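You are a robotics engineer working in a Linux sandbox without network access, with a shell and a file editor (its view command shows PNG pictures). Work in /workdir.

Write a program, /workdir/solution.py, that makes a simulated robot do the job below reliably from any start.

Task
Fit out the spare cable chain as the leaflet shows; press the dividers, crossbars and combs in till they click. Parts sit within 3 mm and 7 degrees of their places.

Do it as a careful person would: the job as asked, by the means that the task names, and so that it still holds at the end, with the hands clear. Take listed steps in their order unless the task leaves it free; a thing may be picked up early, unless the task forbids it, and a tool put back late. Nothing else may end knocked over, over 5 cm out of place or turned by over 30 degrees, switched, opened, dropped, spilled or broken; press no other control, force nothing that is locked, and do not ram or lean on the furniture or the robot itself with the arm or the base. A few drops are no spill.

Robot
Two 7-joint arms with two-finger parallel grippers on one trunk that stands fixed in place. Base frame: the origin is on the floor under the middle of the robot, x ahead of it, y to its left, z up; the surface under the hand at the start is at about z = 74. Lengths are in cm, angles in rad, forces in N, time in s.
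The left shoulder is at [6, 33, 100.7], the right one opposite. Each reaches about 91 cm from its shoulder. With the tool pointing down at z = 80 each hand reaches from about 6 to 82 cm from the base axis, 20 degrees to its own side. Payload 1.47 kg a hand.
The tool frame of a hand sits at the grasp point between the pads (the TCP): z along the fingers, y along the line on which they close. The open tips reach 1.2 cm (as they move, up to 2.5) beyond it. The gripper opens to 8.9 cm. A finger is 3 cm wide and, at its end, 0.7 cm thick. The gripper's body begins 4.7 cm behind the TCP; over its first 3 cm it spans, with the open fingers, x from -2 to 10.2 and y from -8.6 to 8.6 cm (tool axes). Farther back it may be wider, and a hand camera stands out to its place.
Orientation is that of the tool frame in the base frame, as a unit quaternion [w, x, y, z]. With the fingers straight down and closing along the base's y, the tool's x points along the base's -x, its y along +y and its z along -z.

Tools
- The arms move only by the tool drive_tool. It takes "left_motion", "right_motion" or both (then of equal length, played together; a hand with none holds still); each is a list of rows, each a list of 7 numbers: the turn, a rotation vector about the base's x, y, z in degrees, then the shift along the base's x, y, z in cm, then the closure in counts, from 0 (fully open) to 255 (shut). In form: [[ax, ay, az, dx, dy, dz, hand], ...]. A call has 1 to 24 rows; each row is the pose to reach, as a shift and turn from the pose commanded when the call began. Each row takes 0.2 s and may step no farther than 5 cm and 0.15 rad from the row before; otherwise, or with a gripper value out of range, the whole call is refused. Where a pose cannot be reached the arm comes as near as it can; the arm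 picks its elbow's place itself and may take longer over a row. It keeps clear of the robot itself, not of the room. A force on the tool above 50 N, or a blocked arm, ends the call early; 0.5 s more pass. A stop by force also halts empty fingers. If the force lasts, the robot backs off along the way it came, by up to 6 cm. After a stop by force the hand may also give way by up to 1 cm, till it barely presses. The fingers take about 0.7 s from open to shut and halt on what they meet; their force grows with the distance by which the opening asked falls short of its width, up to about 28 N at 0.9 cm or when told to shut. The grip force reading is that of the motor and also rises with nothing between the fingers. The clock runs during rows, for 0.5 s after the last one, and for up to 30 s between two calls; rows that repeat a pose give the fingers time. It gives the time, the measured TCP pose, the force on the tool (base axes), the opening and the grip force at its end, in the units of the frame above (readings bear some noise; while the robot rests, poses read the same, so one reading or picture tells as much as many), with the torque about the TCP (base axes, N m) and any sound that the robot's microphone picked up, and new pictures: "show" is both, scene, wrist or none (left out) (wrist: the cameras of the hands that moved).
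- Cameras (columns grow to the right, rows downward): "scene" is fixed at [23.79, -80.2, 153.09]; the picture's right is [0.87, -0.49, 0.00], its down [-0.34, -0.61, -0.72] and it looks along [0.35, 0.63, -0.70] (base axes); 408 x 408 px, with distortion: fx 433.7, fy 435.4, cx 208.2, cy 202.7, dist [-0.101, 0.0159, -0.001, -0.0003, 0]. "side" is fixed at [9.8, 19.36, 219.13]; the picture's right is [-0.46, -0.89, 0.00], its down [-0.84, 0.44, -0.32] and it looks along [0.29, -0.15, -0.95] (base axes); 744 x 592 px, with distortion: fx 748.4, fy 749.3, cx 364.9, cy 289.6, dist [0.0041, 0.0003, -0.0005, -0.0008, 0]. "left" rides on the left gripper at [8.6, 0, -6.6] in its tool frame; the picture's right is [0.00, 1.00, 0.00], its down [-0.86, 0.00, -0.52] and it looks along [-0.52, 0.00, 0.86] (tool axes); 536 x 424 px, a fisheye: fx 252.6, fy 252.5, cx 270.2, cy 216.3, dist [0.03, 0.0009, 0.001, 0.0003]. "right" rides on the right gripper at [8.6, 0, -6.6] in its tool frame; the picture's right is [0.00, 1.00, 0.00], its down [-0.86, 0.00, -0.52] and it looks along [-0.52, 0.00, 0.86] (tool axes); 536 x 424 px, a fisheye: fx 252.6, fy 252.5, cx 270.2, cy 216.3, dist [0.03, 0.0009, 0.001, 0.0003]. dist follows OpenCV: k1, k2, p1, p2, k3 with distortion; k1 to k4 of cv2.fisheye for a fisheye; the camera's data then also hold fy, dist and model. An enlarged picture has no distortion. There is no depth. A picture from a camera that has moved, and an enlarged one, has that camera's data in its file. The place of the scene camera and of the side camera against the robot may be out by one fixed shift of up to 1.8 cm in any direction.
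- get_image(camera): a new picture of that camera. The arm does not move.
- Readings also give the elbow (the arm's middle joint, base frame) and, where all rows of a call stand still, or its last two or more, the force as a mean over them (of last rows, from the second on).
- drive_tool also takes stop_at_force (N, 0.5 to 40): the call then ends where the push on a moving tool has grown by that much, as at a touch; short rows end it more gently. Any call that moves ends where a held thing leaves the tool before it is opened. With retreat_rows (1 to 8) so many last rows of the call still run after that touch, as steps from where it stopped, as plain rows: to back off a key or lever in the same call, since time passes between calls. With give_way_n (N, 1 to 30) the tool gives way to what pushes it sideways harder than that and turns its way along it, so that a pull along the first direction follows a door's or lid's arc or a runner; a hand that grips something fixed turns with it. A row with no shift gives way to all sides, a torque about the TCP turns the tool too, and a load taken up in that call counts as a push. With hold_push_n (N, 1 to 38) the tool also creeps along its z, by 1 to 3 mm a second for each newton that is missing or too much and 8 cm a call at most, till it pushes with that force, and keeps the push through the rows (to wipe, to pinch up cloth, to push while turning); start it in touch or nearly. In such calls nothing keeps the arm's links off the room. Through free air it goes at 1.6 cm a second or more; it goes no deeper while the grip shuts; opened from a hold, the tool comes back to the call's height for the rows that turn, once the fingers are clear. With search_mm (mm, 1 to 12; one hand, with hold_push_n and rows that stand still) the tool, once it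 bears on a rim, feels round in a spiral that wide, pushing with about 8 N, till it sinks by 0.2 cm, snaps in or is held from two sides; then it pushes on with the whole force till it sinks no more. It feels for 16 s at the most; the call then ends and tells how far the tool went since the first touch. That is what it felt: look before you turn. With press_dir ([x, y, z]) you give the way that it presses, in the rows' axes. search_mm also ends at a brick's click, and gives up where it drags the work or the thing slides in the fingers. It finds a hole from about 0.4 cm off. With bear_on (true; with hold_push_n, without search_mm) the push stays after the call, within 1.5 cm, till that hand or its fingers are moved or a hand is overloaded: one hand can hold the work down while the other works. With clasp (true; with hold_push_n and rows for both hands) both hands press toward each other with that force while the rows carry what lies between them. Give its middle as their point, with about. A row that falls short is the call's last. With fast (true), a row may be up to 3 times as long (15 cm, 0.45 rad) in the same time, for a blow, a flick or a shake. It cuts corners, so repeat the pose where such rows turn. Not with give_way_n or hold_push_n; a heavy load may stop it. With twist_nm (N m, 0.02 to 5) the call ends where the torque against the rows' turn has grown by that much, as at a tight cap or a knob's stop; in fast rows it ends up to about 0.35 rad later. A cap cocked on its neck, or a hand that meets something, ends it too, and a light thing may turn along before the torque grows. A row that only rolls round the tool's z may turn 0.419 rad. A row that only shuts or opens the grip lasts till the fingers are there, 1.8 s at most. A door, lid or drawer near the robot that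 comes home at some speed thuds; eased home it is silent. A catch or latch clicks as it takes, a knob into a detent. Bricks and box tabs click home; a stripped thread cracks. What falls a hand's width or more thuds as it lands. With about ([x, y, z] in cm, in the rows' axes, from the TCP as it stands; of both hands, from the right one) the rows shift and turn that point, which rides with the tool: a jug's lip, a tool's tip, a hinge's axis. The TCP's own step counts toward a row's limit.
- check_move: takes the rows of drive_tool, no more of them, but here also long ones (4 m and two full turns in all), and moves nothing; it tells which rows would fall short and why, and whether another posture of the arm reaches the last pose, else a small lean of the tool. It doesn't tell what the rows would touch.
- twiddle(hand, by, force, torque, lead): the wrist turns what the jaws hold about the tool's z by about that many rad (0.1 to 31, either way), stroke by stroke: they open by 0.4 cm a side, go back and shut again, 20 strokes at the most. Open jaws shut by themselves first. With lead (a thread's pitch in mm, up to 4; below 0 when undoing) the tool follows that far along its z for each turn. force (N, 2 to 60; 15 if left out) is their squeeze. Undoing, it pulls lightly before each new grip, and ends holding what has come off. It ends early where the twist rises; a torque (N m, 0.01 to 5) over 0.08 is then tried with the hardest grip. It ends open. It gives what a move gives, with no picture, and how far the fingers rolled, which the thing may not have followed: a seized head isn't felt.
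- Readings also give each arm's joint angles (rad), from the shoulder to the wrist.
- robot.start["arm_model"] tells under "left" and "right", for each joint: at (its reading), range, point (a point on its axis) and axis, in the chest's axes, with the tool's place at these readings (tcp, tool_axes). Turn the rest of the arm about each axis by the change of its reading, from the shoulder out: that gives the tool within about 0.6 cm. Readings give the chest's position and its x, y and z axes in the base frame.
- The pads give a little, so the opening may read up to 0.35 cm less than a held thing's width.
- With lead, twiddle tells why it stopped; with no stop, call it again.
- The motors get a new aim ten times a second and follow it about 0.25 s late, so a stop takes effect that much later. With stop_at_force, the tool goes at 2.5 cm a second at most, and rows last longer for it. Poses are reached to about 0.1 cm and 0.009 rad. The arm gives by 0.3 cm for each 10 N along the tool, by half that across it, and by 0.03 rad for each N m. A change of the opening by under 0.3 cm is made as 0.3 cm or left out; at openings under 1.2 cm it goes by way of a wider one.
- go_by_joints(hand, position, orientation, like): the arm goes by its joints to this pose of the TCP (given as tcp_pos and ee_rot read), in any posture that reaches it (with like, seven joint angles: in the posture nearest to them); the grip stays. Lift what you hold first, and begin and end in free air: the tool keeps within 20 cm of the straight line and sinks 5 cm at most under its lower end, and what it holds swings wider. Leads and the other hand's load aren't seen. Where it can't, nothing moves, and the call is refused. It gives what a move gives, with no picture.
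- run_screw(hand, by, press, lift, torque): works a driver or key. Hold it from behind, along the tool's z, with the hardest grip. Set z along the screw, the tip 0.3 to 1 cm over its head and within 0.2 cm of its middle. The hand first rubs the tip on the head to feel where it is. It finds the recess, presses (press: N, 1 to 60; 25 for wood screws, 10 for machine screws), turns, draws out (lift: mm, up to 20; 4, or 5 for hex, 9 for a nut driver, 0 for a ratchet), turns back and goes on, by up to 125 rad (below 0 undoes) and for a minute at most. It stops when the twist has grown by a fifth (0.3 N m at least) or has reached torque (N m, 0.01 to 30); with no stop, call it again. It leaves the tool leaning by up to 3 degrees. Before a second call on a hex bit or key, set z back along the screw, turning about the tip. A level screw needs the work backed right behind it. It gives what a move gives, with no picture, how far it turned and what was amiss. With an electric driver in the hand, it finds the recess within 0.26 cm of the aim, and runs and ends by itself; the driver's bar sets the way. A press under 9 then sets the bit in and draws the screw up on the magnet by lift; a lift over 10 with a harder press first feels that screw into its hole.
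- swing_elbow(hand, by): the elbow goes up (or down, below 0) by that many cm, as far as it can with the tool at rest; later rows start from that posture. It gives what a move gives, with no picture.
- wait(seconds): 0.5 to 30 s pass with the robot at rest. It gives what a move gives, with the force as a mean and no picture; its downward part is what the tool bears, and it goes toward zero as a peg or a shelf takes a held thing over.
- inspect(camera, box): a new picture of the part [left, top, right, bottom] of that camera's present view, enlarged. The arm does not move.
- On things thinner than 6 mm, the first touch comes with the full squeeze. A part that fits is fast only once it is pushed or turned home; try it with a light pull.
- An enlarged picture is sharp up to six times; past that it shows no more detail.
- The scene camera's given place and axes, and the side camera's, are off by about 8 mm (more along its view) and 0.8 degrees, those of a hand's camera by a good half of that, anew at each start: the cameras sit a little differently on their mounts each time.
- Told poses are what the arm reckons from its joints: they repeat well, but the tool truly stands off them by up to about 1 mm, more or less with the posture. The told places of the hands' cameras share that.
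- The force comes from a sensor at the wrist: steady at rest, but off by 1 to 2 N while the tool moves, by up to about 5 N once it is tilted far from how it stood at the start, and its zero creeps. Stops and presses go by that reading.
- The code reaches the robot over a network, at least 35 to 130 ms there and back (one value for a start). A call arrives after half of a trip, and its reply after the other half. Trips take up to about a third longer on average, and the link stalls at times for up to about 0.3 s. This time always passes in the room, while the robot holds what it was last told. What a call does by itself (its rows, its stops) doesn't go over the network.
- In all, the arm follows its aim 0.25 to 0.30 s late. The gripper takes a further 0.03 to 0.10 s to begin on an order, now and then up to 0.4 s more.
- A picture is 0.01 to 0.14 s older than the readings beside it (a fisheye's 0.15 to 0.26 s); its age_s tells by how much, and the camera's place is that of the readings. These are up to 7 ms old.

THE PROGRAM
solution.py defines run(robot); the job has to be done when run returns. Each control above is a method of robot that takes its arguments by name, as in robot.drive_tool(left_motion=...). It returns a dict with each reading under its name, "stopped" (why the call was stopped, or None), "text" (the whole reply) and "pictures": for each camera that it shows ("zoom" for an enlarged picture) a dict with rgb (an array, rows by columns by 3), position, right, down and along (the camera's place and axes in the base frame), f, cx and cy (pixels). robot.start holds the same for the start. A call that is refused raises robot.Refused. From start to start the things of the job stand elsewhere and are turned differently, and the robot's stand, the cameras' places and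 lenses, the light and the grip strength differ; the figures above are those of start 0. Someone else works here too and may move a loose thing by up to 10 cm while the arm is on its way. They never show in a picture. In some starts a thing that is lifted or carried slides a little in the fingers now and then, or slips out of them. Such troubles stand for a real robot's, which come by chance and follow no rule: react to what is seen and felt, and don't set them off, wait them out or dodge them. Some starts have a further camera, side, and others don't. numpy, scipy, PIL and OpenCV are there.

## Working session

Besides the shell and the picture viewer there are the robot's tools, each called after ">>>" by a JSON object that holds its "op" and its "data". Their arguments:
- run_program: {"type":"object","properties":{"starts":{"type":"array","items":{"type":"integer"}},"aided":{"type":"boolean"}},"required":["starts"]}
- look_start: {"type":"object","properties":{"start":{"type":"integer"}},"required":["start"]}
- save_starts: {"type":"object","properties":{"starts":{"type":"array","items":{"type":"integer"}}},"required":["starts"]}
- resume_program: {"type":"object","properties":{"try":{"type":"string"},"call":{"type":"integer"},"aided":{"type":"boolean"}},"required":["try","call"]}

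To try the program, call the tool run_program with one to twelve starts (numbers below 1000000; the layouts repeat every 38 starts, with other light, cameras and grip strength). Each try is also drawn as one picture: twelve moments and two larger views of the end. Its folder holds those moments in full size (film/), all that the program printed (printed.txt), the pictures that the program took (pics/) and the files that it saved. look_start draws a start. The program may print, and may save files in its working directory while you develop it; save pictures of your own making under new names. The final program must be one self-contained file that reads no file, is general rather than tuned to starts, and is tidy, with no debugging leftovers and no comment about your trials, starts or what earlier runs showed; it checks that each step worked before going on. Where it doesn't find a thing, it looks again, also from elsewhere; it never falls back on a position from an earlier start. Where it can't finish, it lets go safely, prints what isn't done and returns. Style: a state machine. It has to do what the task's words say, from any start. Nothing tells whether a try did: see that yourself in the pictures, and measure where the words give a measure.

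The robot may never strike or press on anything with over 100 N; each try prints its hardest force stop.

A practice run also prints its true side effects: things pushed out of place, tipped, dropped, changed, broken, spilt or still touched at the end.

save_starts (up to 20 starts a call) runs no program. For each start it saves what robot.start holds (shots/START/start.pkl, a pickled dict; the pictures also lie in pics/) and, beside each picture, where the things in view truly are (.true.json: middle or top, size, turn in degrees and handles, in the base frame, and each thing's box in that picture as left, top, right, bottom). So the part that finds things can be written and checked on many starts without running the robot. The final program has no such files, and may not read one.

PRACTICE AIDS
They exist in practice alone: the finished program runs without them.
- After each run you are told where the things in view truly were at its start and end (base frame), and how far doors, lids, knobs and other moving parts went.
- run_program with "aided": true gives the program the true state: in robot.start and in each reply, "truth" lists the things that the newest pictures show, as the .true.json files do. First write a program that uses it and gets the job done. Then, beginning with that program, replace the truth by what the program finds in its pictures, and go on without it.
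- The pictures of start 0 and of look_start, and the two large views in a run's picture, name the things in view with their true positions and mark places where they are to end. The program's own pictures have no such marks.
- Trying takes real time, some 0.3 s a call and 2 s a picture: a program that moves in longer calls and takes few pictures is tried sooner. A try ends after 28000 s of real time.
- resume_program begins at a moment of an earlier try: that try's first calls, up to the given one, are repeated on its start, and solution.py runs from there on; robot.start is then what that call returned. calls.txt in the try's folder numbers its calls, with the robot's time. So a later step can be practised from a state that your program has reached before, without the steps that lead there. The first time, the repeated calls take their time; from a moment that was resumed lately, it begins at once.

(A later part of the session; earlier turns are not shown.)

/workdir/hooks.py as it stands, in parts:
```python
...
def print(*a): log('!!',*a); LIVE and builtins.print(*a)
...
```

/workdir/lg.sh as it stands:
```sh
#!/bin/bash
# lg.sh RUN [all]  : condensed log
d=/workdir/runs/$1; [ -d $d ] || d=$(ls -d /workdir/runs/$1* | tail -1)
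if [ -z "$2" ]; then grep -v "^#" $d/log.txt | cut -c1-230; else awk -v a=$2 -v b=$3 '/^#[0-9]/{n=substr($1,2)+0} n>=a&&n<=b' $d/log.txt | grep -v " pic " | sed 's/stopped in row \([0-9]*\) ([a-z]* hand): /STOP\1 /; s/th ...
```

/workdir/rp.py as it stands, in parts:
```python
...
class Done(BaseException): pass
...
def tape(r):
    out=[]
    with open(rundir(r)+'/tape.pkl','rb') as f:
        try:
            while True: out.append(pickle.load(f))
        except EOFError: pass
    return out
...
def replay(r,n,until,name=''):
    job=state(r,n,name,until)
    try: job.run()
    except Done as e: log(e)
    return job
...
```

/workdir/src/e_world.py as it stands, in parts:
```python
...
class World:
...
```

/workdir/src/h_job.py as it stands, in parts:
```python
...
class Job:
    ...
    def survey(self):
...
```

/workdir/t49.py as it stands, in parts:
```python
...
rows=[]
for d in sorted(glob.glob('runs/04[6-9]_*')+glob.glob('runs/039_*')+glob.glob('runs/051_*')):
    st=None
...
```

```bash
cd /workdir && ./lg.sh 052_start1021 | grep -n "refit_chain\|== insert\|!!" | head -60 | cut -c1-200; grep -n "limit\|50 N" runs/052_start1026/log.txt | cut -c1-400
```

```text
8:    refit_chain True 0.66 n670 moved [-0.02  0.02 -0.02] now [62.33  4.97 73.98] r[ 0.   0.  -0.1] (0.2s)
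19:    refit_chain True 0.62 n659 moved [-0.03  0.09  0.01] now [62.3   5.07 73.99] r[ 0.  0. -0.] (0.2s)
42:    refit_chain True 0.67 n319 moved [ 0.05 -0.1  -0.02] now [62.34  4.96 73.98] r[ 0.   0.  -0.1] (0.1s)
44:    refit_chain True 0.69 n313 moved [-0.03  0.02  0.  ] now [62.32  4.98 73.98] r[ 0.   0.  -0.1] (0.1s)
45:== insert divider call 172 cpu 51 setbacks 1.0
46:!! insert: the divider does not go in
52:    refit_chain True 0.66 n325 moved [-0.    0.02  0.01] now [62.32  5.   73.99] r[ 0. -0. -0.] (0.1s)
54:    refit_chain True 0.71 n313 moved [ 0.   -0.03  0.01] now [62.32  4.97 74.  ] r[ 0.   0.  -0.1] (0.1s)
55:== insert divider call 195 cpu 53 setbacks 2.0
60:    refit_chain True 0.65 n648 moved [ 0.05 -0.02 -0.01] now [62.36  4.96 73.99] r[ 0.   0.  -0.1] (0.1s)
63:!! check: the divider is not in its place
67:    refit_chain True 0.61 n646 moved [-0.05  0.01 -0.01] now [62.31  4.97 73.98] r[ 0.   0.  -0.1] (0.1s)
69:    refit_chain True 0.68 n661 moved [ 0.01  0.03 -0.01] now [62.33  5.   73.97] r[ 0.   0.  -0.1] (0.1s)
72:    refit_chain True 0.58 n663 moved [0.01 0.01 0.01] now [62.34  5.01 73.98] r[ 0.  -0.  -0.1] (0.2s)
75:    refit_chain True 0.67 n653 moved [-0.01 -0.   -0.  ] now [62.33  5.01 73.98] r[ 0.  0. -0.] (0.2s)
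81:!! pick: the divider is caught or has slipped
94:    refit_chain True 0.68 n324 moved [ 0.01 -0.03  0.01] now [62.33  4.98 73.98] r[ 0.   0.  -0.1] (0.1s)
96:    refit_chain True 0.67 n317 moved [-0.01 -0.03 -0.01] now [62.33  4.95 73.98] r[ 0.   0.  -0.1] (0.1s)
97:== insert divider call 296 cpu 84 setbacks 5.0
98:!! insert: the divider does not go in
111:    refit_chain True 0.68 n321 moved [-0.    0.03  0.01] now [62.33  4.98 73.99] r[ 0.   0.  -0.1] (0.1s)
113:    refit_chain True 0.67 n320 moved [-0.    0.   -0.01] now [62.33  4.98 73.98] r[ 0.   0.  -0.1] (0.1s)
114:== insert divider call 342 cpu 94 setbacks 6.5
115:!! insert: the divider does not go in
119:    refit_chain True 0.61 n663 moved [ 0.    0.   -0.01] now [62.33  4.99 73.97] r[ 0.   0.  -0.1] (0.1s)
125:!! pick: the fingers met something on their way to the divider
129:    refit_chain True 0.61 n664 moved [-0.    0.02 -0.01] now [62.33  5.01 73.96] r[ 0.   0.  -0.1] (0.1s)
135:!! pick: the fingers met something on their way to the divider
141:    refit_chain True 0.62 n664 moved [-0.01 -0.04  0.02] now [62.33  4.97 73.98] r[ 0.  0. -0.] (0.2s)
147:!! pick: the fingers met something on their way to the divider
151:    refit_chain True 0.60 n660 moved [ 0.01  0.01 -0.  ] now [62.33  4.98 73.97] r[ 0.   0.  -0.1] (0.2s)
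157:!! pick: the fingers met something on their way to the divider
160:    refit_chain True 0.61 n665 moved [0.   0.03 0.  ] now [62.33  5.01 73.97] r[ 0.   0.  -0.1] (0.2s)
166:!! pick: the fingers met something on their way to the divider
170:    refit_chain True 0.62 n663 moved [-0.01  0.01 -0.02] now [62.33  5.02 73.96] r[ 0.  0. -0.] (0.1s)
180:    refit_chain True 0.67 n302 moved [0.01 0.04 0.03] now [62.33  5.06 73.99] r[ 0.   0.  -0.1] (0.1s)
182:    refit_chain True 0.65 n288 moved [-0.   -0.01  0.01] now [62.33  5.06 74.  ] r[ 0.   0.  -0.1] (0.1s)
183:== insert divider call 523 cpu 126 setbacks 12.5
184:!! insert: the divider does not go in
190:    refit_chain True 0.65 n303 moved [ 0.   -0.02 -0.01] now [62.33  5.04 73.99] r[ 0.   0.  -0.1] (0.1s)
192:    refit_chain True 0.63 n287 moved [-0.    0.01  0.  ] now [62.33  5.04 73.99] r[ 0.   0.  -0.1] (0.1s)
193:== insert divider call 545 cpu 127 setbacks 13.5
194:!! insert: the divider does not go in
200:    refit_chain True 0.64 n304 moved [ 0.   -0.02 -0.01] now [62.33  5.03 73.98] r[-0.   0.  -0.1] (0.1s)
202:    refit_chain True 0.64 n286 moved [-0.    0.02  0.01] now [62.33  5.05 74.  ] r[ 0.   0.  -0.1] (0.1s)
203:== insert divider call 568 cpu 128 setbacks 14.5
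204:!! insert: the divider does not go in
217:    refit_chain True 0.70 n319 moved [ 0.01 -0.05 -0.01] now [62.34  4.99 73.98] r[ 0. -0. -0.] (0.1s)
219:    refit_chain True 0.70 n322 moved [-0.01 -0.01  0.01] now [62.33  4.99 73.99] r[ 0.  0. -0.] (0.1s)
220:== insert divider call 618 cpu 140 setbacks 16.0
225:    refit_chain True 0.65 n647 moved [ 0.01  0.01 -0.03] now [62.33  5.   73.96] r[ 0.   0.  -0.1] (0.1s)
228:!! check: the divider is not in its place
232:    refit_chain True 0.62 n660 moved [-0.   -0.01  0.02] now [62.33  4.99 73.98] r[ 0.   0.  -0.1] (0.1s)
234:    refit_chain True 0.70 n666 moved [-0.01 -0.   -0.  ] now [62.32  4.99 73.98] r[ 0.   0.  -0.1] (0.1s)
237:!! locate: the divider is not where it was
254:    refit_chain True 0.66 n322 moved [0.01 0.01 0.01] now [62.33  5.   73.99] r[ 0.   0.  -0.1] (0.1s)
256:    refit_chain True 0.68 n317 moved [-0.   -0.02 -0.  ] now [62.33  4.98 73.98] r[ 0.   0.  -0.1] (0.1s)
257:== insert divider call 708 cpu 165 setbacks 18.0
258:!! insert: the divider does not go in
264:    refit_chain True 0.65 n321 moved [-0.    0.01 -0.  ] now [62.33  4.99 73.98] r[ 0. -0. -0.] (0.1s)
204:#188 276 drive l 20 {'hold_push_n': 4, 'press_dir': [0, 0, -1], 'stop_at_force': 10} [60.05, -5.14, 77.66] F [0.0, 0.4, 0.3] w 0.0 21.7 stopped in row 16 (left hand): the force on the tool passed its limit at 50 N (the readings are from after the stop); the commanded pose is now the measured one stops so far: 1, the hardest at 50 N
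205:#189 277 drive l 1  [60.21, -5.1, 77.77] F [0.3, 0.0, 0.1] w 0.0 22.0  stops so far: 1, the hardest at 50 N
206:#190 278 drive l 2  [60.11, -5.21, 81.77] F [-0.3, 0.4, -0.2] w 0.0 22.0  stops so far: 1, the hardest at 50 N
208:#191 280 drive l 3  [60.14, -5.2, 89.0] F [0.5, 0.0, 0.0] w 0.0 21.7  stops so far: 1, the hardest at 50 N
209:#192 283 go_by l 0  [35.98, 39.96, 100.03] F [0.2, -0.2, 0.1] w 0.0 22.1  stops so far: 1, the hardest at 50 N
210:#193 284 go_by r 0  [51.79, -6.29, 93.08] F [0.1, 0.2, -0.1] w 0.0 22.0  stops so far: 1, the hardest at 50 N
211:#194 286 drive r 1  [51.72, -6.46, 93.09] F [-0.1, -0.1, -0.3] w 0.0 21.9  stops so far: 1, the hardest at 50 N
212:#195 wait stops so far: 1, the hardest at 50 N
214:#197 288 drive r 3  [58.01, -12.84, 93.05] F [0.0, 0.0, -0.5] w 0.0 21.7  stops so far: 1, the hardest at 50 N
215:#198 wait stops so far: 1, the hardest at 50 N
220:#200 292 go_by r 0  [54.41, -4.9, 92.23] F [0.2, 0.2, -0.1] w 0.0 21.7  stops so far: 1, the hardest at 50 N
221:#201 293 drive r 1  [54.42, -4.91, 92.24] F [0.2, 0.2, -0.3] w 0.0 22.5  stops so far: 1, the hardest at 50 N
222:#202 wait stops so far: 1, the hardest at 50 N
224:#204 296 drive r 3  [60.66, -11.24, 92.33] F [0.0, 0.1, -0.1] w 0.0 21.7  stops so far: 1, the hardest at 50 N
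225:#205 297 drive r 1  [60.72, -11.44, 92.33] F [0.1, -0.2, -0.5] w 0.0 21.7  stops so far: 1, the hardest at 50 N
226:#206 wait stops so far: 1, the hardest at 50 N
234:#208 304 go_by r 0  [63.41, -3.11, 88.95] F [0.0, 0.0, -0.7] w 0.0 21.2  stops so far: 1, the hardest at 50 N
235:#209 305 drive r 2  [63.42, -3.12, 89.0] F [0.0, 0.0, -0.3] w 3.88 0.0  stops so far: 1, the hardest at 50 N
236:#210 306 drive r 1  [63.38, -3.11, 86.79] F [-0.1, 0.0, -0.6] w 3.88 0.1  stops so far: 1, the hardest at 50 N
237:#211 wait stops so far: 1, the hardest at 50 N
240:#213 308 drive r 2  [63.3, -2.99, 80.8] F [0.0, 0.0, 0.0] w 3.88 0.0  stops so far: 1, the hardest at 50 N
241:#214 312 drive r 11 {'stop_at_force': 5} [63.28, -2.97, 77.79] F [-0.1, 0.2, -0.4] w 3.88 0.0  stops so far: 1, the hardest at 50 N
242:#215 313 drive r 3 {'stop_at_force': 3} [63.29, -2.98, 77.67] F [-0.2, -0.1, 0.3] w 3.88 0.0 stopped in row 3 (right hand): the force on the tool changed by as much as was asked; the commanded pose now lies on the row's line, as far along as the tool got stops so far: 1, the hardest at 50 N
243:#216 314 drive r 1  [63.29, -2.98, 77.67] F [-0.2, 0.0, 0.2] w 3.88 0.2  stops so far: 1, the hardest at 50 N
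244:#217 315 drive r 2  [63.3, -2.96, 77.76] F [0.1, 0.4, 1.6] w 2.6 27.1  stops so far: 1, the hardest at 50 N
245:#218 318 drive r 9 {'stop_at_force': 12} [63.25, -3.0, 81.71] F [-0.1, 0.1, -0.5] w 2.6 27.0  stops so far: 1, the hardest at 50 N
246:#219 320 drive r 3  [63.27, -2.97, 89.0] F [0.1, 0.0, -0.6] w 2.6 27.1  stops so far: 1, the hardest at 50 N
248:#220 wait stops so far: 1, the hardest at 50 N
252:#222 324 go_by r 0  [36.25, -9.65, 89.07] F [0.3, -0.5, -0.5] w 2.6 26.9  stops so far: 1, the hardest at 50 N
253:#223 325 drive r 3  [36.21, -9.64, 78.53] F [-0.1, 0.0, -0.8] w 2.6 27.4  stops so far: 1, the hardest at 50 N
254:#224 328 drive r 9 {'stop_at_force': 4} [36.26, -9.57, 77.43] F [0.3, 0.0, -0.1] w 2.6 26.6 stopped in row 9 (right hand): the force on the tool changed by as much as was asked; the commanded pose now lies on the row's line, as far along as the tool got stops so far: 1, the hardest at 50 N
255:#225 329 drive r 2  [36.26, -9.57, 77.42] F [0.3, 0.1, -0.5] w 3.6 0.0  stops so far: 1, the hardest at 50 N
256:#226 331 drive r 2  [36.28, -9.52, 81.34] F [0.0, 0.1, -0.5] w 3.6 0.1  stops so far: 1, the hardest at 50 N
258:#227 333 drive r 3  [36.27, -9.48, 88.94] F [0.1, -0.1, -0.4] w 3.6 0.1  stops so far: 1, the hardest at 50 N
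259:#228 335 go_by r 0  [31.28, -17.29, 91.81] F [0.3, 0.2, -0.6] w 3.6 0.0  stops so far: 1, the hardest at 50 N
260:#229 336 drive r 1  [31.3, -17.25, 91.84] F [0.0, 0.0, -0.4] w 3.6 0.0  stops so far: 1, the hardest at 50 N
261:#230 wait stops so far: 1, the hardest at 50 N
263:#232 339 drive r 3  [40.17, -17.28, 91.94] F [0.2, 0.1, -0.6] w 3.6 0.1  stops so far: 1, the hardest at 50 N
264:#233 wait stops so far: 1, the hardest at 50 N
270:#235 358 go_by r 0  [37.84, -8.82, 88.99] F [0.2, 0.1, -0.6] w 3.6 0.0  stops so far: 1, the hardest at 50 N
271:#236 359 drive r 2  [37.84, -8.83, 89.0] F [0.0, 0.1, -0.6] w 3.88 0.1  stops so far: 1, the hardest at 50 N
272:#237 360 drive r 1  [37.85, -8.83, 85.76] F [0.1, 0.3, -0.7] w 3.88 0.1  stops so far: 1, the hardest at 50 N
273:#238 wait stops so far: 1, the hardest at 50 N
276:#240 362 drive r 2  [37.93, -8.87, 79.68] F [0.1, 0.2, -0.6] w 3.88 0.1  stops so far: 1, the hardest at 50 N
277:#241 365 drive r 11 {'stop_at_force': 5} [37.93, -8.87, 76.66] F [0.2, 0.1, -0.5] w 3.88 0.0  stops so far: 1, the hardest at 50 N
278:#242 366 drive r 2  [37.92, -8.87, 76.66] F [0.3, 0.2, -0.6] w 2.6 26.5  stops so far: 1, the hardest at 50 N
279:#243 369 drive r 8 {'stop_at_force': 12} [37.88, -8.86, 80.74] F [0.1, 0.2, -0.8] w 2.6 26.8  stops so far: 1, the hardest at 50 N
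280:#244 371 drive r 3  [37.88, -8.87, 88.97] F [0.1, 0.0, -0.7] w 2.6 26.5  stops so far: 1, the hardest at 50 N
282:#245 wait stops so far: 1, the hardest at 50 N
286:#247 377 go_by r 0  [38.86, -3.1, 91.98] F [0.2, 0.4, -1.1] w 2.6 27.1  stops so far: 1, the hardest at 50 N
287:#248 wait stops so far: 1, the hardest at 50 N
290:#250 381 drive l 2  [35.91, 39.98, 99.96] F [0.4, 0.0, 0.1] w 1.4 0.0  stops so far: 1, the hardest at 50 N
291:#251 384 go_by l 0  [45.35, 15.34, 90.85] F [0.5, 0.3, 1.1] w 1.4 0.1  stops so far: 1, the hardest at 50 N
292:#252 386 drive l 3  [44.05, 5.81, 91.09] F [0.8, 0.0, 0.7] w 1.4 0.2  stops so far: 1, the hardest at 50 N
293:#253 wait stops so far: 1, the hardest at 50 N
295:#255 388 drive l 1  [42.73, 4.36, 91.35] F [0.6, 0.0, 0.8] w 1.4 0.1  stops so far: 1, the hardest at 50 N
296:#256 390 drive l 10 {'stop_at_force': 5} [40.8, 2.03, 91.66] F [0.7, -0.1, 0.8] w 1.4 0.1  stops so far: 1, the hardest at 50 N
297:#257 392 drive l 2  [40.81, 2.05, 91.66] F [0.5, 0.2, 0.9] w 0.4 25.1  stops so far: 1, the hardest at 50 N
298:#258 393 drive r 2  [38.88, -3.08, 91.99] F [0.5, 0.3, -1.1] w 3.63 0.1  stops so far: 1, the hardest at 50 N
299:#259 394 drive r 2  [42.7, -7.58, 91.3] F [0.0, 0.6, -0.9] w 3.63 0.0  stops so far: 1, the hardest at 50 N
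300:#260 395 drive r 3  [42.74, -15.61, 91.28] F [-0.1, 0.3, -1.1] w 3.63 0.0  stops so far: 1, the hardest at 50 N
301:#261 399 go_by r 0  [36.0, -40.02, 100.0] F [0.0, -0.1, -0.4] w 3.63 0.0  stops so far: 1, the hardest at 50 N
303:#262 wait stops so far: 1, the hardest at 50 N
307:#264 402 go_by l 0  [44.81, 4.71, 93.27] F [0.5, -0.3, 0.4] w 0.4 24.7  stops so far: 1, the hardest at 50 N
308:#265 404 go_by l 0  [63.29, 6.21, 88.97] F [0.4, -0.1, -0.2] w 0.4 24.8  stops so far: 1, the hardest at 50 N
310:#266 405 drive l 1  [63.34, 6.21, 87.17] F [0.4, -0.4, 0.3] w 0.4 25.0  stops so far: 1, the hardest at 50 N
311:#267 wait stops so far: 1, the hardest at 50 N
316:#270 408 drive l 2  [63.27, 6.16, 82.61] F [0.6, 0.1, 0.5] w 0.4 24.7  stops so far: 1, the hardest at 50 N
317:#271 wait stops so far: 1, the hardest at 50 N
321:#273 410 drive l 1  [63.29, 6.19, 80.6] F [0.8, -1.2, 0.3] w 0.4 24.4  stops so far: 1, the hardest at 50 N
322:#274 413 drive l 11 {'stop_at_force': 5} [63.31, 6.18, 79.72] F [0.3, 0.1, 0.7] w 0.4 24.8 stopped in row 11 (left hand): the force on the tool changed by as much as was asked; the commanded pose now lies on the row's line, as far along as the tool got stops so far: 1, the hardest at 50 N
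324:#275 414 drive l 1  [63.22, 6.2, 79.69] F [3.3, -2.6, 4.8] w 0.4 24.2  stops so far: 1, the hardest at 50 N
325:#276 415 drive l 1  [63.21, 6.19, 79.68] F [3.2, -3.2, 10.5] w 0.4 24.9  stops so far: 1, the hardest at 50 N
326:#277 416 drive l 1  [63.2, 6.19, 79.66] F [4.8, -3.5, 13.9] w 0.4 24.5  stops so far: 1, the hardest at 50 N
327:#278 417 drive l 1  [63.23, 6.17, 79.56] F [7.0, -4.0, 17.7] w 0.4 24.6  heard: snap stops so far: 1, the hardest at 50 N
328:#279 418 drive l 1  [63.25, 6.15, 79.56] F [1.0, -0.8, 1.3] w 0.4 24.5  stops so far: 1, the hardest at 50 N
330:#280 419 drive l 2  [63.23, 6.18, 79.51] F [0.1, -0.1, 0.2] w 1.08 0.1  stops so far: 1, the hardest at 50 N
331:#281 420 drive l 3  [63.2, 6.22, 82.04] F [0.2, -0.1, 0.0] w 1.08 0.1  stops so far: 1, the hardest at 50 N
332:#282 422 drive l 2  [63.17, 6.2, 86.91] F [0.1, -0.1, -0.5] w 1.08 0.0  stops so far: 1, the hardest at 50 N
333:#283 422 drive l 1  [63.32, 6.21, 87.18] F [0.3, -0.1, 0.1] w 1.08 0.1  stops so far: 1, the hardest at 50 N
335:#284 wait stops so far: 1, the hardest at 50 N
340:#286 425 drive l 1  [63.21, 6.17, 88.88] F [0.1, -0.1, -0.2] w 1.08 0.1  stops so far: 1, the hardest at 50 N
341:#287 426 drive l 1  [63.33, 6.13, 89.15] F [0.3, 0.0, -0.1] w 1.08 0.0  stops so far: 1, the hardest at 50 N
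342:#288 428 go_by l 0  [36.01, 40.02, 99.98] F [0.4, -0.1, 0.1] w 1.08 0.1  stops so far: 1, the hardest at 50 N
343:#289 430 go_by r 0  [29.46, -1.73, 91.88] F [-0.1, 0.2, -0.3] w 3.63 0.1  stops so far: 1, the hardest at 50 N
344:#290 431 drive r 1  [29.49, -1.77, 91.87] F [-0.1, 0.2, -0.4] w 3.63 0.0  stops so far: 1, the hardest at 50 N
345:#291 wait stops so far: 1, the hardest at 50 N
347:#293 434 drive r 3  [35.84, -8.22, 91.93] F [0.0, 0.4, -0.4] w 3.63 0.0  stops so far: 1, the hardest at 50 N
348:#294 wait stops so far: 1, the hardest at 50 N
354:#296 450 go_by r 0  [36.91, -1.85, 88.97] F [-0.1, 0.1, -0.1] w 3.63 0.0  stops so far: 1, the hardest at 50 N
< truncated lines 151-569 >
...dest at 50 N
1079:#813 wait stops so far: 1, the hardest at 50 N
1085:#815 1134 go_by l 0  [67.67, 36.05, 88.98] F [0.6, -0.2, -0.2] w 3.19 0.1  stops so far: 1, the hardest at 50 N
1086:#816 1136 drive l 2  [67.66, 36.05, 88.98] F [0.5, -0.2, -0.2] w 5.08 0.2  stops so far: 1, the hardest at 50 N
1087:#817 1136 drive l 1  [67.72, 35.97, 85.72] F [1.1, 0.3, 0.1] w 5.08 0.1  stops so far: 1, the hardest at 50 N
1088:#818 1137 drive l 1  [67.62, 36.1, 85.41] F [0.8, -0.1, -0.4] w 5.08 0.1  stops so far: 1, the hardest at 50 N
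1089:#819 wait stops so far: 1, the hardest at 50 N
1092:#821 1140 drive l 2  [67.6, 36.02, 79.52] F [0.4, 0.0, 0.4] w 5.08 0.0  stops so far: 1, the hardest at 50 N
1093:#822 1142 drive l 10 {'stop_at_force': 5} [67.57, 36.02, 76.45] F [0.9, -0.1, -0.1] w 5.08 0.0  stops so far: 1, the hardest at 50 N
1094:#823 1144 drive l 2  [67.58, 36.02, 76.48] F [0.8, -0.1, -0.1] w 3.81 26.9  stops so far: 1, the hardest at 50 N
1095:#824 1147 drive l 9 {'stop_at_force': 12} [67.5, 36.05, 80.47] F [0.6, -0.1, -0.9] w 3.81 27.0  stops so far: 1, the hardest at 50 N
1096:#825 1148 drive l 3  [67.59, 36.03, 89.01] F [0.7, 0.0, -0.8] w 3.81 26.9  stops so far: 1, the hardest at 50 N
1098:#826 wait stops so far: 1, the hardest at 50 N
1102:#828 1151 go_by l 0  [59.15, 21.14, 90.97] F [-0.6, -3.6, 0.1] w 0.0 20.4 stopped (left hand): the held thing left the tool; the commanded pose is now the measured one heard: thud stops so far: 1, the hardest at 50 N
1105:#829 1152 drive l 2  [59.48, 21.77, 90.87] F [0.7, -0.2, -0.4] w 0.0 20.7  stops so far: 1, the hardest at 50 N
1106:#830 1153 drive l 2  [59.48, 21.78, 90.86] F [0.7, -0.2, -0.5] w 1.08 0.1  stops so far: 1, the hardest at 50 N
1108:#831 1155 go_by l 0  [55.97, 24.85, 96.3] F [0.5, 0.2, -0.4] w 1.08 0.1  stops so far: 1, the hardest at 50 N
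1109:#832 1156 drive l 1  [56.02, 24.85, 96.3] F [0.5, -0.1, -0.6] w 1.08 0.0  stops so far: 1, the hardest at 50 N
1110:#833 wait stops so far: 1, the hardest at 50 N
1112:#835 1158 drive l 3  [56.04, 15.87, 96.33] F [0.3, -0.1, -0.5] w 1.08 0.0  stops so far: 1, the hardest at 50 N
1113:#836 wait stops so far: 1, the hardest at 50 N
1118:#838 1162 go_by l 0  [59.18, 27.56, 92.01] F [0.2, -0.2, 0.0] w 1.08 0.0  stops so far: 1, the hardest at 50 N
1119:#839 1163 drive l 1  [59.18, 27.53, 92.03] F [0.5, -0.1, -0.2] w 1.08 0.1  stops so far: 1, the hardest at 50 N
1120:#840 wait stops so far: 1, the hardest at 50 N
1122:#842 1166 drive l 3  [59.12, 18.59, 92.04] F [0.8, -0.1, -0.6] w 1.08 0.0  stops so far: 1, the hardest at 50 N
1123:#843 wait stops so far: 1, the hardest at 50 N
1130:#845 1171 go_by l 0  [69.77, 24.69, 89.01] F [0.7, 0.2, -0.4] w 1.08 0.1  stops so far: 1, the hardest at 50 N
1131:#846 1173 drive l 2  [69.76, 24.68, 89.01] F [0.4, -0.2, -0.4] w 5.08 0.1  stops so far: 1, the hardest at 50 N
1132:#847 1174 drive l 1  [69.72, 24.71, 85.87] F [0.6, -0.1, -0.3] w 5.08 0.1  stops so far: 1, the hardest at 50 N
1133:#848 wait stops so far: 1, the hardest at 50 N
1136:#850 1177 drive l 2  [69.88, 24.01, 79.86] F [0.7, -0.2, -0.3] w 5.08 0.0  stops so far: 1, the hardest at 50 N
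1137:#851 1178 drive l 1  [69.64, 24.04, 79.64] F [0.5, -0.2, -0.2] w 5.08 0.0  stops so far: 1, the hardest at 50 N
1138:#852 1181 drive l 10 {'stop_at_force': 5} [69.65, 23.74, 76.68] F [0.4, -0.1, -0.2] w 5.08 0.0  stops so far: 1, the hardest at 50 N
1139:#853 1182 drive l 2  [69.65, 23.74, 76.71] F [0.2, -0.1, -0.1] w 3.81 26.9  stops so far: 1, the hardest at 50 N
1140:#854 1185 drive l 8 {'stop_at_force': 12} [69.65, 23.76, 80.65] F [0.4, -0.2, -0.9] w 3.81 27.1  stops so far: 1, the hardest at 50 N
1141:#855 1186 drive l 3  [69.73, 23.72, 89.01] F [0.6, -0.1, -1.2] w 3.81 27.0  stops so far: 1, the hardest at 50 N
1143:#856 wait stops so far: 1, the hardest at 50 N
1147:#858 1189 go_by l 0  [48.01, 1.44, 92.08] F [1.0, -0.3, -0.9] w 3.81 26.9  stops so far: 1, the hardest at 50 N
1148:#859 wait stops so far: 1, the hardest at 50 N
1151:#861 1192 drive r 2  [35.98, -40.05, 100.05] F [0.2, -0.2, -0.3] w 2.2 0.1  stops so far: 1, the hardest at 50 N
1152:#862 1194 go_by r 0  [46.26, -14.82, 98.57] F [0.3, 0.1, -0.5] w 2.2 0.0  stops so far: 1, the hardest at 50 N
1153:#863 1196 drive r 3  [45.86, -5.5, 97.25] F [0.2, 0.2, -0.4] w 2.2 0.1  stops so far: 1, the hardest at 50 N
1154:#864 wait stops so far: 1, the hardest at 50 N
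1156:#866 1198 drive r 1  [45.42, -3.92, 95.82] F [0.4, 0.0, -0.5] w 2.2 0.1  stops so far: 1, the hardest at 50 N
1157:#867 1201 drive r 11 {'stop_at_force': 5} [44.8, -1.76, 93.8] F [0.3, -0.3, -0.4] w 2.2 0.1  stops so far: 1, the hardest at 50 N
1158:#868 1202 drive r 2  [44.82, -1.77, 93.8] F [0.5, -0.8, -0.5] w 1.21 27.2  stops so far: 1, the hardest at 50 N
1159:#869 1204 drive l 2  [48.04, 1.46, 92.1] F [0.7, -0.4, -0.3] w 4.8 0.1  stops so far: 1, the hardest at 50 N
1160:#870 1205 drive l 2  [49.45, 5.61, 96.08] F [0.4, -0.7, -0.4] w 4.8 0.0  stops so far: 1, the hardest at 50 N
1161:#871 1206 drive l 3  [49.56, 13.77, 96.12] F [0.8, -0.1, -0.6] w 4.8 0.1  stops so far: 1, the hardest at 50 N
1162:#872 1208 go_by l 0  [35.96, 40.02, 99.95] F [0.4, -0.1, -0.3] w 4.8 0.1  stops so far: 1, the hardest at 50 N
1164:#873 wait stops so far: 1, the hardest at 50 N
1168:#875 1211 go_by r 0  [61.51, -19.0, 89.01] F [0.1, 0.1, -0.3] w 1.21 26.9  stops so far: 1, the hardest at 50 N
1170:#876 1212 drive r 1  [61.38, -18.92, 86.79] F [0.4, -0.2, -0.2] w 1.21 26.9  stops so far: 1, the hardest at 50 N
1171:#877 wait stops so far: 1, the hardest at 50 N
1176:#880 1215 drive r 2  [61.46, -18.68, 82.24] F [0.6, -0.3, -0.3] w 1.21 26.4  stops so far: 1, the hardest at 50 N
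1177:#881 wait stops so far: 1, the hardest at 50 N
1181:#883 1217 drive r 1  [61.4, -18.73, 80.15] F [0.3, -0.2, -0.1] w 1.21 27.2  stops so far: 1, the hardest at 50 N
1182:#884 1219 drive r 11 {'stop_at_force': 5} [61.43, -18.74, 79.83] F [0.1, -0.4, -0.2] w 1.21 26.6 stopped in row 7 (right hand): the force on the tool changed by as much as was asked; the commanded pose now lies on the row's line, as far along as the tool got stops so far: 1, the hardest at 50 N
1183:#885 1220 drive r 1  [61.27, -18.81, 79.83] F [2.2, 0.4, 4.2] w 1.21 26.5  stops so far: 1, the hardest at 50 N
1184:#886 1221 drive r 1  [61.26, -18.8, 79.82] F [1.7, -0.3, 7.3] w 1.21 27.1  stops so far: 1, the hardest at 50 N
1185:#887 1222 drive r 1  [61.25, -18.8, 79.82] F [1.9, 0.6, 8.3] w 1.21 27.1  stops so far: 1, the hardest at 50 N
1186:#888 1239 drive r 1 {'hold_push_n': 8, 'search_mm': 5, 'press_dir': [0, 0, -1]} [61.57, -18.66, 79.25] F [0.9, -0.6, 0.8] w 1.21 26.6 stopped in row 1 (right hand): it sank and bears again, or is held from two sides; the commanded pose is now the measured one the right tool went since the first touch: [0.3, 0.12, -0.58] heard: snap stops so far: 1, the hardest at 50 N
1188:#889 1240 drive r 1  [61.57, -18.66, 79.25] F [0.7, -0.6, -0.1] w 1.21 26.9  stops so far: 1, the hardest at 50 N
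1190:#890 1241 drive r 2  [61.57, -18.66, 79.25] F [0.5, -0.3, -0.6] w 1.83 0.0  stops so far: 1, the hardest at 50 N
1191:#891 1242 drive r 3  [61.59, -18.67, 81.7] F [0.3, -0.4, -0.5] w 1.83 0.1  stops so far: 1, the hardest at 50 N
1192:#892 1243 drive r 2  [61.59, -18.64, 86.7] F [0.4, -0.3, -0.8] w 1.83 0.0  stops so far: 1, the hardest at 50 N
1194:#893 wait stops so far: 1, the hardest at 50 N
1199:#895 1246 drive r 1  [61.64, -18.6, 88.96] F [0.5, -0.4, -0.6] w 1.83 0.0  stops so far: 1, the hardest at 50 N
1200:#896 1248 go_by r 0  [36.01, -40.06, 99.98] F [0.5, -0.2, -0.2] w 1.83 0.0  stops so far: 1, the hardest at 50 N
1201:#897 1251 go_by l 0  [71.77, 26.23, 91.88] F [0.5, -0.4, -0.4] w 4.8 0.1  stops so far: 1, the hardest at 50 N
1202:#898 1251 drive l 1  [71.77, 26.23, 91.89] F [0.5, -0.4, -0.5] w 4.8 0.1  stops so far: 1, the hardest at 50 N
1203:#899 wait stops so far: 1, the hardest at 50 N
1205:#901 1254 drive l 3  [71.75, 17.25, 91.96] F [0.6, -0.7, -0.3] w 4.8 0.1  stops so far: 1, the hardest at 50 N
1206:#902 wait stops so far: 1, the hardest at 50 N
1212:#904 1259 go_by l 0  [74.94, 17.6, 89.06] F [0.1, -0.3, -0.3] w 4.8 0.1  stops so far: 1, the hardest at 50 N
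1213:#905 1261 drive l 2  [74.91, 17.51, 88.97] F [0.2, -0.2, -0.3] w 5.12 0.0  stops so far: 1, the hardest at 50 N
1214:#906 1262 drive l 2  [75.03, 17.51, 85.48] F [0.6, -0.2, 0.2] w 5.12 0.1  stops so far: 1, the hardest at 50 N
1215:#907 wait stops so far: 1, the hardest at 50 N
1218:#909 1264 drive l 2  [76.08, 18.76, 79.67] F [0.1, -0.5, 0.2] w 5.12 0.1  stops so far: 1, the hardest at 50 N
1219:#910 1267 drive l 11 {'stop_at_force': 5} [76.56, 19.36, 76.7] F [0.1, -0.2, -0.1] w 5.12 0.1  stops so far: 1, the hardest at 50 N
1220:#911 1268 drive l 2  [76.59, 19.28, 76.74] F [0.8, -0.3, 0.1] w 3.81 26.9  stops so far: 1, the hardest at 50 N
1221:#912 1271 drive l 8 {'stop_at_force': 12} [76.51, 19.32, 80.74] F [0.3, -0.3, -0.8] w 3.81 26.2  stops so far: 1, the hardest at 50 N
1222:#913 1272 drive l 3  [75.45, 19.49, 88.98] F [0.5, -0.4, -0.7] w 3.81 26.9  stops so far: 1, the hardest at 50 N
1224:#914 wait stops so far: 1, the hardest at 50 N
1228:#916 1275 go_by l 0  [73.91, 19.55, 89.04] F [0.5, 1.4, 0.8] w 0.0 22.3 stopped (left hand): the held thing left the tool; the commanded pose is now the measured one heard: thud stops so far: 1, the hardest at 50 N
1231:#917 1276 drive l 2  [73.9, 19.23, 88.86] F [0.4, -0.3, -0.3] w 0.0 21.9  stops so far: 1, the hardest at 50 N
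1232:#918 1278 drive l 2  [73.89, 19.23, 88.85] F [0.3, -0.3, -0.3] w 1.08 0.0  stops so far: 1, the hardest at 50 N
1234:#919 1280 go_by l 0  [69.07, 25.93, 92.18] F [0.5, -0.5, -0.5] w 1.08 0.1  stops so far: 1, the hardest at 50 N
1235:#920 1281 drive l 1  [69.19, 26.03, 92.29] F [0.7, -0.4, -0.4] w 1.08 0.1  stops so far: 1, the hardest at 50 N
1236:#921 wait stops so far: 1, the hardest at 50 N
1238:#923 1284 drive l 3  [69.17, 17.07, 92.18] F [0.6, -0.7, -0.3] w 1.08 0.1  stops so far: 1, the hardest at 50 N
1239:#924 wait stops so far: 1, the hardest at 50 N
1245:#926 1291 go_by l 0  [75.88, 22.57, 89.02] F [0.3, -0.2, -0.1] w 1.08 0.0  stops so far: 1, the hardest at 50 N
1246:#927 1292 drive l 2  [75.89, 22.57, 89.02] F [0.4, -0.3, -0.2] w 5.08 0.1  stops so far: 1, the hardest at 50 N
1247:#928 1293 drive l 2  [76.98, 22.39, 85.57] F [0.1, -0.3, -0.1] w 5.08 0.1  stops so far: 1, the hardest at 50 N
1248:#929 wait stops so far: 1, the hardest at 50 N
1251:#931 1296 drive l 2  [77.87, 23.62, 79.68] F [0.4, -0.4, -0.1] w 5.08 0.2  stops so far: 1, the hardest at 50 N
1252:#932 1298 drive l 11 {'stop_at_force': 5} [78.36, 24.34, 76.78] F [0.3, -0.1, -0.1] w 5.08 0.1  stops so far: 1, the hardest at 50 N
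1253:#933 1300 drive l 2  [78.35, 24.33, 76.79] F [0.4, -0.1, -0.2] w 3.81 27.2  stops so far: 1, the hardest at 50 N
1254:#934 1302 drive l 9 {'stop_at_force': 12} [78.35, 24.31, 80.84] F [0.3, -0.2, -0.7] w 3.81 26.9  stops so far: 1, the hardest at 50 N
1255:#935 1304 drive l 3  [76.4, 24.52, 88.78] F [0.4, -0.1, -0.6] w 3.81 27.0  stops so far: 1, the hardest at 50 N
1256:#936 1306 drive l 1  [76.39, 24.54, 89.15] F [0.6, -0.2, -0.2] w 3.81 26.5  stops so far: 1, the hardest at 50 N
1258:#937 wait stops so far: 1, the hardest at 50 N
1262:#939 1310 go_by l 0  [47.35, 1.67, 91.24] F [1.4, -0.7, -0.4] w 3.81 25.8  stops so far: 1, the hardest at 50 N
1263:#940 wait stops so far: 1, the hardest at 50 N
1266:#942 1313 drive r 2  [36.02, -40.07, 99.99] F [0.4, -0.4, -0.3] w 2.23 0.1  stops so far: 1, the hardest at 50 N
1267:#943 1315 go_by r 0  [45.99, -14.33, 98.63] F [0.6, 0.2, -0.3] w 2.23 0.1  stops so far: 1, the hardest at 50 N
1268:#944 1316 drive r 3  [45.51, -4.99, 97.3] F [0.4, 0.1, -0.5] w 2.23 0.0  stops so far: 1, the hardest at 50 N
1269:#945 wait stops so far: 1, the hardest at 50 N
1271:#947 1318 drive r 1  [45.0, -3.57, 95.96] F [0.5, -0.2, -0.3] w 2.23 0.0  stops so far: 1, the hardest at 50 N
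1272:#948 1321 drive r 10 {'stop_at_force': 5} [44.25, -1.52, 93.85] F [0.4, 0.0, -0.2] w 2.23 0.1  stops so far: 1, the hardest at 50 N
1273:#949 1322 drive r 2  [44.25, -1.52, 93.86] F [0.5, 0.0, -0.1] w 1.21 27.4  stops so far: 1, the hardest at 50 N
1274:#950 1323 drive l 2  [47.34, 1.65, 91.21] F [1.1, -0.7, 0.2] w 4.8 0.0  stops so far: 1, the hardest at 50 N
1275:#951 1324 drive l 2  [48.82, 5.73, 95.35] F [1.4, -1.1, 0.3] w 4.8 0.2  stops so far: 1, the hardest at 50 N
1276:#952 1326 drive l 3  [48.87, 13.73, 95.37] F [0.9, -1.1, 0.1] w 4.8 0.0  stops so far: 1, the hardest at 50 N
1277:#953 1328 go_by l 0  [36.01, 40.01, 99.96] F [0.8, -0.6, -0.3] w 4.8 0.0  stops so far: 1, the hardest at 50 N
1279:#954 wait stops so far: 1, the hardest at 50 N
1283:#956 1332 go_by r 0  [58.58, 16.84, 88.97] F [0.4, -0.3, 0.0] w 1.21 26.5  stops so far: 1, the hardest at 50 N
1285:#957 1333 drive r 2  [60.42, 18.78, 86.38] F [0.5, -0.1, -0.2] w 1.21 26.7  stops so far: 1, the hardest at 50 N
1286:#958 wait stops so far: 1, the hardest at 50 N
1291:#961 1336 drive r 2  [60.4, 18.83, 81.85] F [0.7, -0.4, -0.2] w 1.21 27.3  stops so far: 1, the hardest at 50 N
1292:#962 1337 drive r 1  [60.5, 18.7, 81.86] F [0.7, 0.1, 0.1] w 1.21 27.2  stops so far: 1, the hardest at 50 N
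1293:#963 wait stops so far: 1, the hardest at 50 N
1297:#965 1339 drive r 1  [60.4, 18.76, 79.72] F [0.5, -0.1, -0.4] w 1.21 27.0  stops so far: 1, the hardest at 50 N
1298:#966 1342 drive r 11 {'stop_at_force': 5} [60.4, 18.73, 78.87] F [0.2, -0.3, 0.6] w 1.21 27.2 stopped in row 11 (right hand): the force on the tool changed by as much as was asked; the commanded pose now lies on the row's line, as far along as the tool got stops so far: 1, the hardest at 50 N
1300:#967 1343 drive r 1  [60.39, 18.68, 78.87] F [2.2, 0.5, 5.5] w 1.21 27.3  stops so far: 1, the hardest at 50 N
1301:#968 1344 drive r 1  [60.39, 18.66, 78.86] F [2.7, 1.7, 10.9] w 1.21 27.3  stops so far: 1, the hardest at 50 N
1302:#969 1345 drive r 1  [60.37, 18.66, 78.84] F [3.8, 3.4, 14.9] w 1.21 26.8  stops so far: 1, the hardest at 50 N
1303:#970 1346 drive r 1  [60.41, 18.71, 78.75] F [8.9, 6.4, 18.7] w 1.21 26.5  heard: snap stops so far: 1, the hardest at 50 N
1304:#971 1347 drive r 1  [60.41, 18.71, 78.75] F [1.0, -0.3, 1.0] w 1.21 27.4  stops so far: 1, the hardest at 50 N
1306:#972 1348 drive r 2  [60.37, 18.69, 78.76] F [0.6, 0.0, -0.1] w 1.83 0.1  stops so far: 1, the hardest at 50 N
1307:#973 1350 drive r 3  [59.72, 18.63, 81.16] F [0.4, -0.1, -0.1] w 1.83 0.1  stops so far: 1, the hardest at 50 N
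1308:#974 1351 drive r 2  [59.75, 18.77, 86.14] F [0.5, -0.2, -0.3] w 1.83 0.1  stops so far: 1, the hardest at 50 N
1310:#975 wait stops so far: 1, the hardest at 50 N
1315:#977 1354 drive r 2  [58.27, 17.21, 88.99] F [0.9, -0.1, 0.0] w 1.83 0.0  stops so far: 1, the hardest at 50 N
1316:#978 1356 go_by r 0  [35.95, -40.05, 99.99] F [0.8, -0.2, -0.3] w 1.83 0.1  stops so far: 1, the hardest at 50 N
```

```bash
cd /workdir && ./lg.sh 052_start1026 176 190 | cut -c1-200; grep -n "def drag" -A22 src/f_arm.py; cat > t51.py <<'E'
# save the first survey's views (cuts round the chain) of each dev run
exec(open('rp.py').read())
os.makedirs('/tmp/cv',exist_ok=True)
_log=log
def log(*a): pass
for d in sorted(glob.glob('runs/04[6-9]_*')+glob.glob('runs/05[12]_*')+glob.glob('runs/039_*')):
    name=os.path.basename(d); r='%d_%s'%(int(name[:3]),name.split('start')[1])
    if os.path.exists('/tmp/cv/%s.pkl'%r) or not os.path.exists(d+'/tape.pkl'): continue
    def upd(self,views):
        out=[]
        for v in views:
            out.append((cv2.imencode('.png',v.rgb)[1],v.f,v.centre,v.T,v.white,[(s.solids,T) for s,T in v.blockers]))
        pickle.dump(out,open('/tmp/cv/%s.pkl'%r,'wb')); raise Done('ok')
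    World.update=upd
    f=sorted(glob.glob(d+'/st/*survey.pkl'))[0]; n=int(os.path.basename(f)[:4])
    try: replay(r,n,n+80,'survey')
    except Exception as e: builtins.print(r,repr(e))
E
timeout 560 python t51.py 2>&1 | tail; ls /tmp/cv | wc -l
```

```text
#176 251 drive r 3  [60.73, -11.37, 92.7] F [0.1, -0.1, -0.6] w 0.0 21.8 
    refit_chain True 0.88 n663 moved [0.01 0.03 0.03] now [61.47  0.02 74.  ] r[ 0.  -0.  -0.2] (0.2s)
    relocate True 0.00 d[-0.02  0.04  0.05] r[-1.  -1.4  0.1] at [62.87 -3.12 75.25] tilt 98  (1.3s)
== decide divider call 178 cpu 55 setbacks 2.25
    pick right lay pinch3 cost 22.2 gap 0.3 tilt 13 bite 0.38 (0.3s)
    nudge ('cost 7.2', 'left', 'drag', array([-3.5, -2. ]), 'tilt 1', 'moves', array([-3.5, -2. ]), 'turn 8') (3.7s)
== nudge divider call 178 cpu 59 setbacks 2.25
#179 259 go_by r 0  [35.97, -40.0, 100.0] F [0.1, 0.2, -0.4] w 0.0 21.9 
#180 262 go_by l 0  [62.24, -3.44, 88.91] F [-0.2, -0.1, -0.1] w 0.0 22.2 
#181 263 drive l 2  [62.26, -3.4, 89.0] F [0.1, 0.0, 0.1] w 0.0 22.2 
#182 264 drive l 1  [62.75, -3.7, 87.43] F [0.4, -0.2, 0.3] w 0.0 22.1 
    verify 0.82 n225 d[-0.01 -0.12 -0.01] r[-0.1  0.1  0.1]  (0.0s)
#185 267 drive l 2  [62.63, -3.71, 81.42] F [0.3, -0.2, 0.6] w 0.0 22.1 
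#186 269 drive l 9 {sf: 4} [62.61, -3.7, 78.88] F [0.2, -0.3, 0.3] w 0.0 22.0 
#187 272 drive l 11 {sf: 3} [62.58, -3.72, 77.88] F [0.4, -0.1, 0.3] w 0.0 21.6 
#188 276 drive l 20 {'hold_push_n': 4, 'press_dir': [0, 0, -1], sf: 10} [60.05, -5.14, 77.66] F [0.0, 0.4, 0.3] w 0.0 21.7 STOP16 the force on the tool passed its limit at 50 N (the readings are from 
#189 277 drive l 1  [60.21, -5.1, 77.77] F [0.3, 0.0, 0.1] w 0.0 22.0  stops so far: 1, the hardest at 50 N
#190 278 drive l 2  [60.11, -5.21, 81.77] F [-0.3, 0.4, -0.2] w 0.0 22.0  stops so far: 1, the hardest at 50 N
== locate divider call 190 cpu 59 setbacks 2.75
222:    def drag(self, goal):
223-        """Take the finger tips, lightly pressed on what they touch, to a goal at their level."""
224-        for _ in range(2):
225-            rest = pose(goal[:3, :3] @ self.T[:3, :3].T @ self.aim[:3, :3], (self.aim + (goal - self.T))[:3, 3])
226-            rest[2, 3] = self.aim[2, 3]
227-            if self.move(rest, 0.2, hold_push_n=4, press_dir=[0, 0, -1], stop_at_force=10):
228-                break
229-        self.relax()
230-
231-    def jaws(self, opening):
232-        self.closure = int(np.clip(round((OPEN - opening) / PER_COUNT), 0, 255)) if opening > 0 else 255
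233-        self.link.call("drive_tool", **{f"{self.hand}_motion": self.rows(np.array([self.aim] * 2))})
234-
235-    def holds(self, pinch):
236-        return abs(self.opening - pinch.width) < min(0.35, 0.6 * pinch.width)
237-
238-    def grip(self, thing, pinch, hold):
239-        """Shut the jaws on a part, which should then sit at hold in the tool's frame."""
240-        wide = self.opening
241-        self.jaws(0)
242-        if not self.holds(pinch):
243-            missed = self.opening
244-            self.jaws(wide)
74
```

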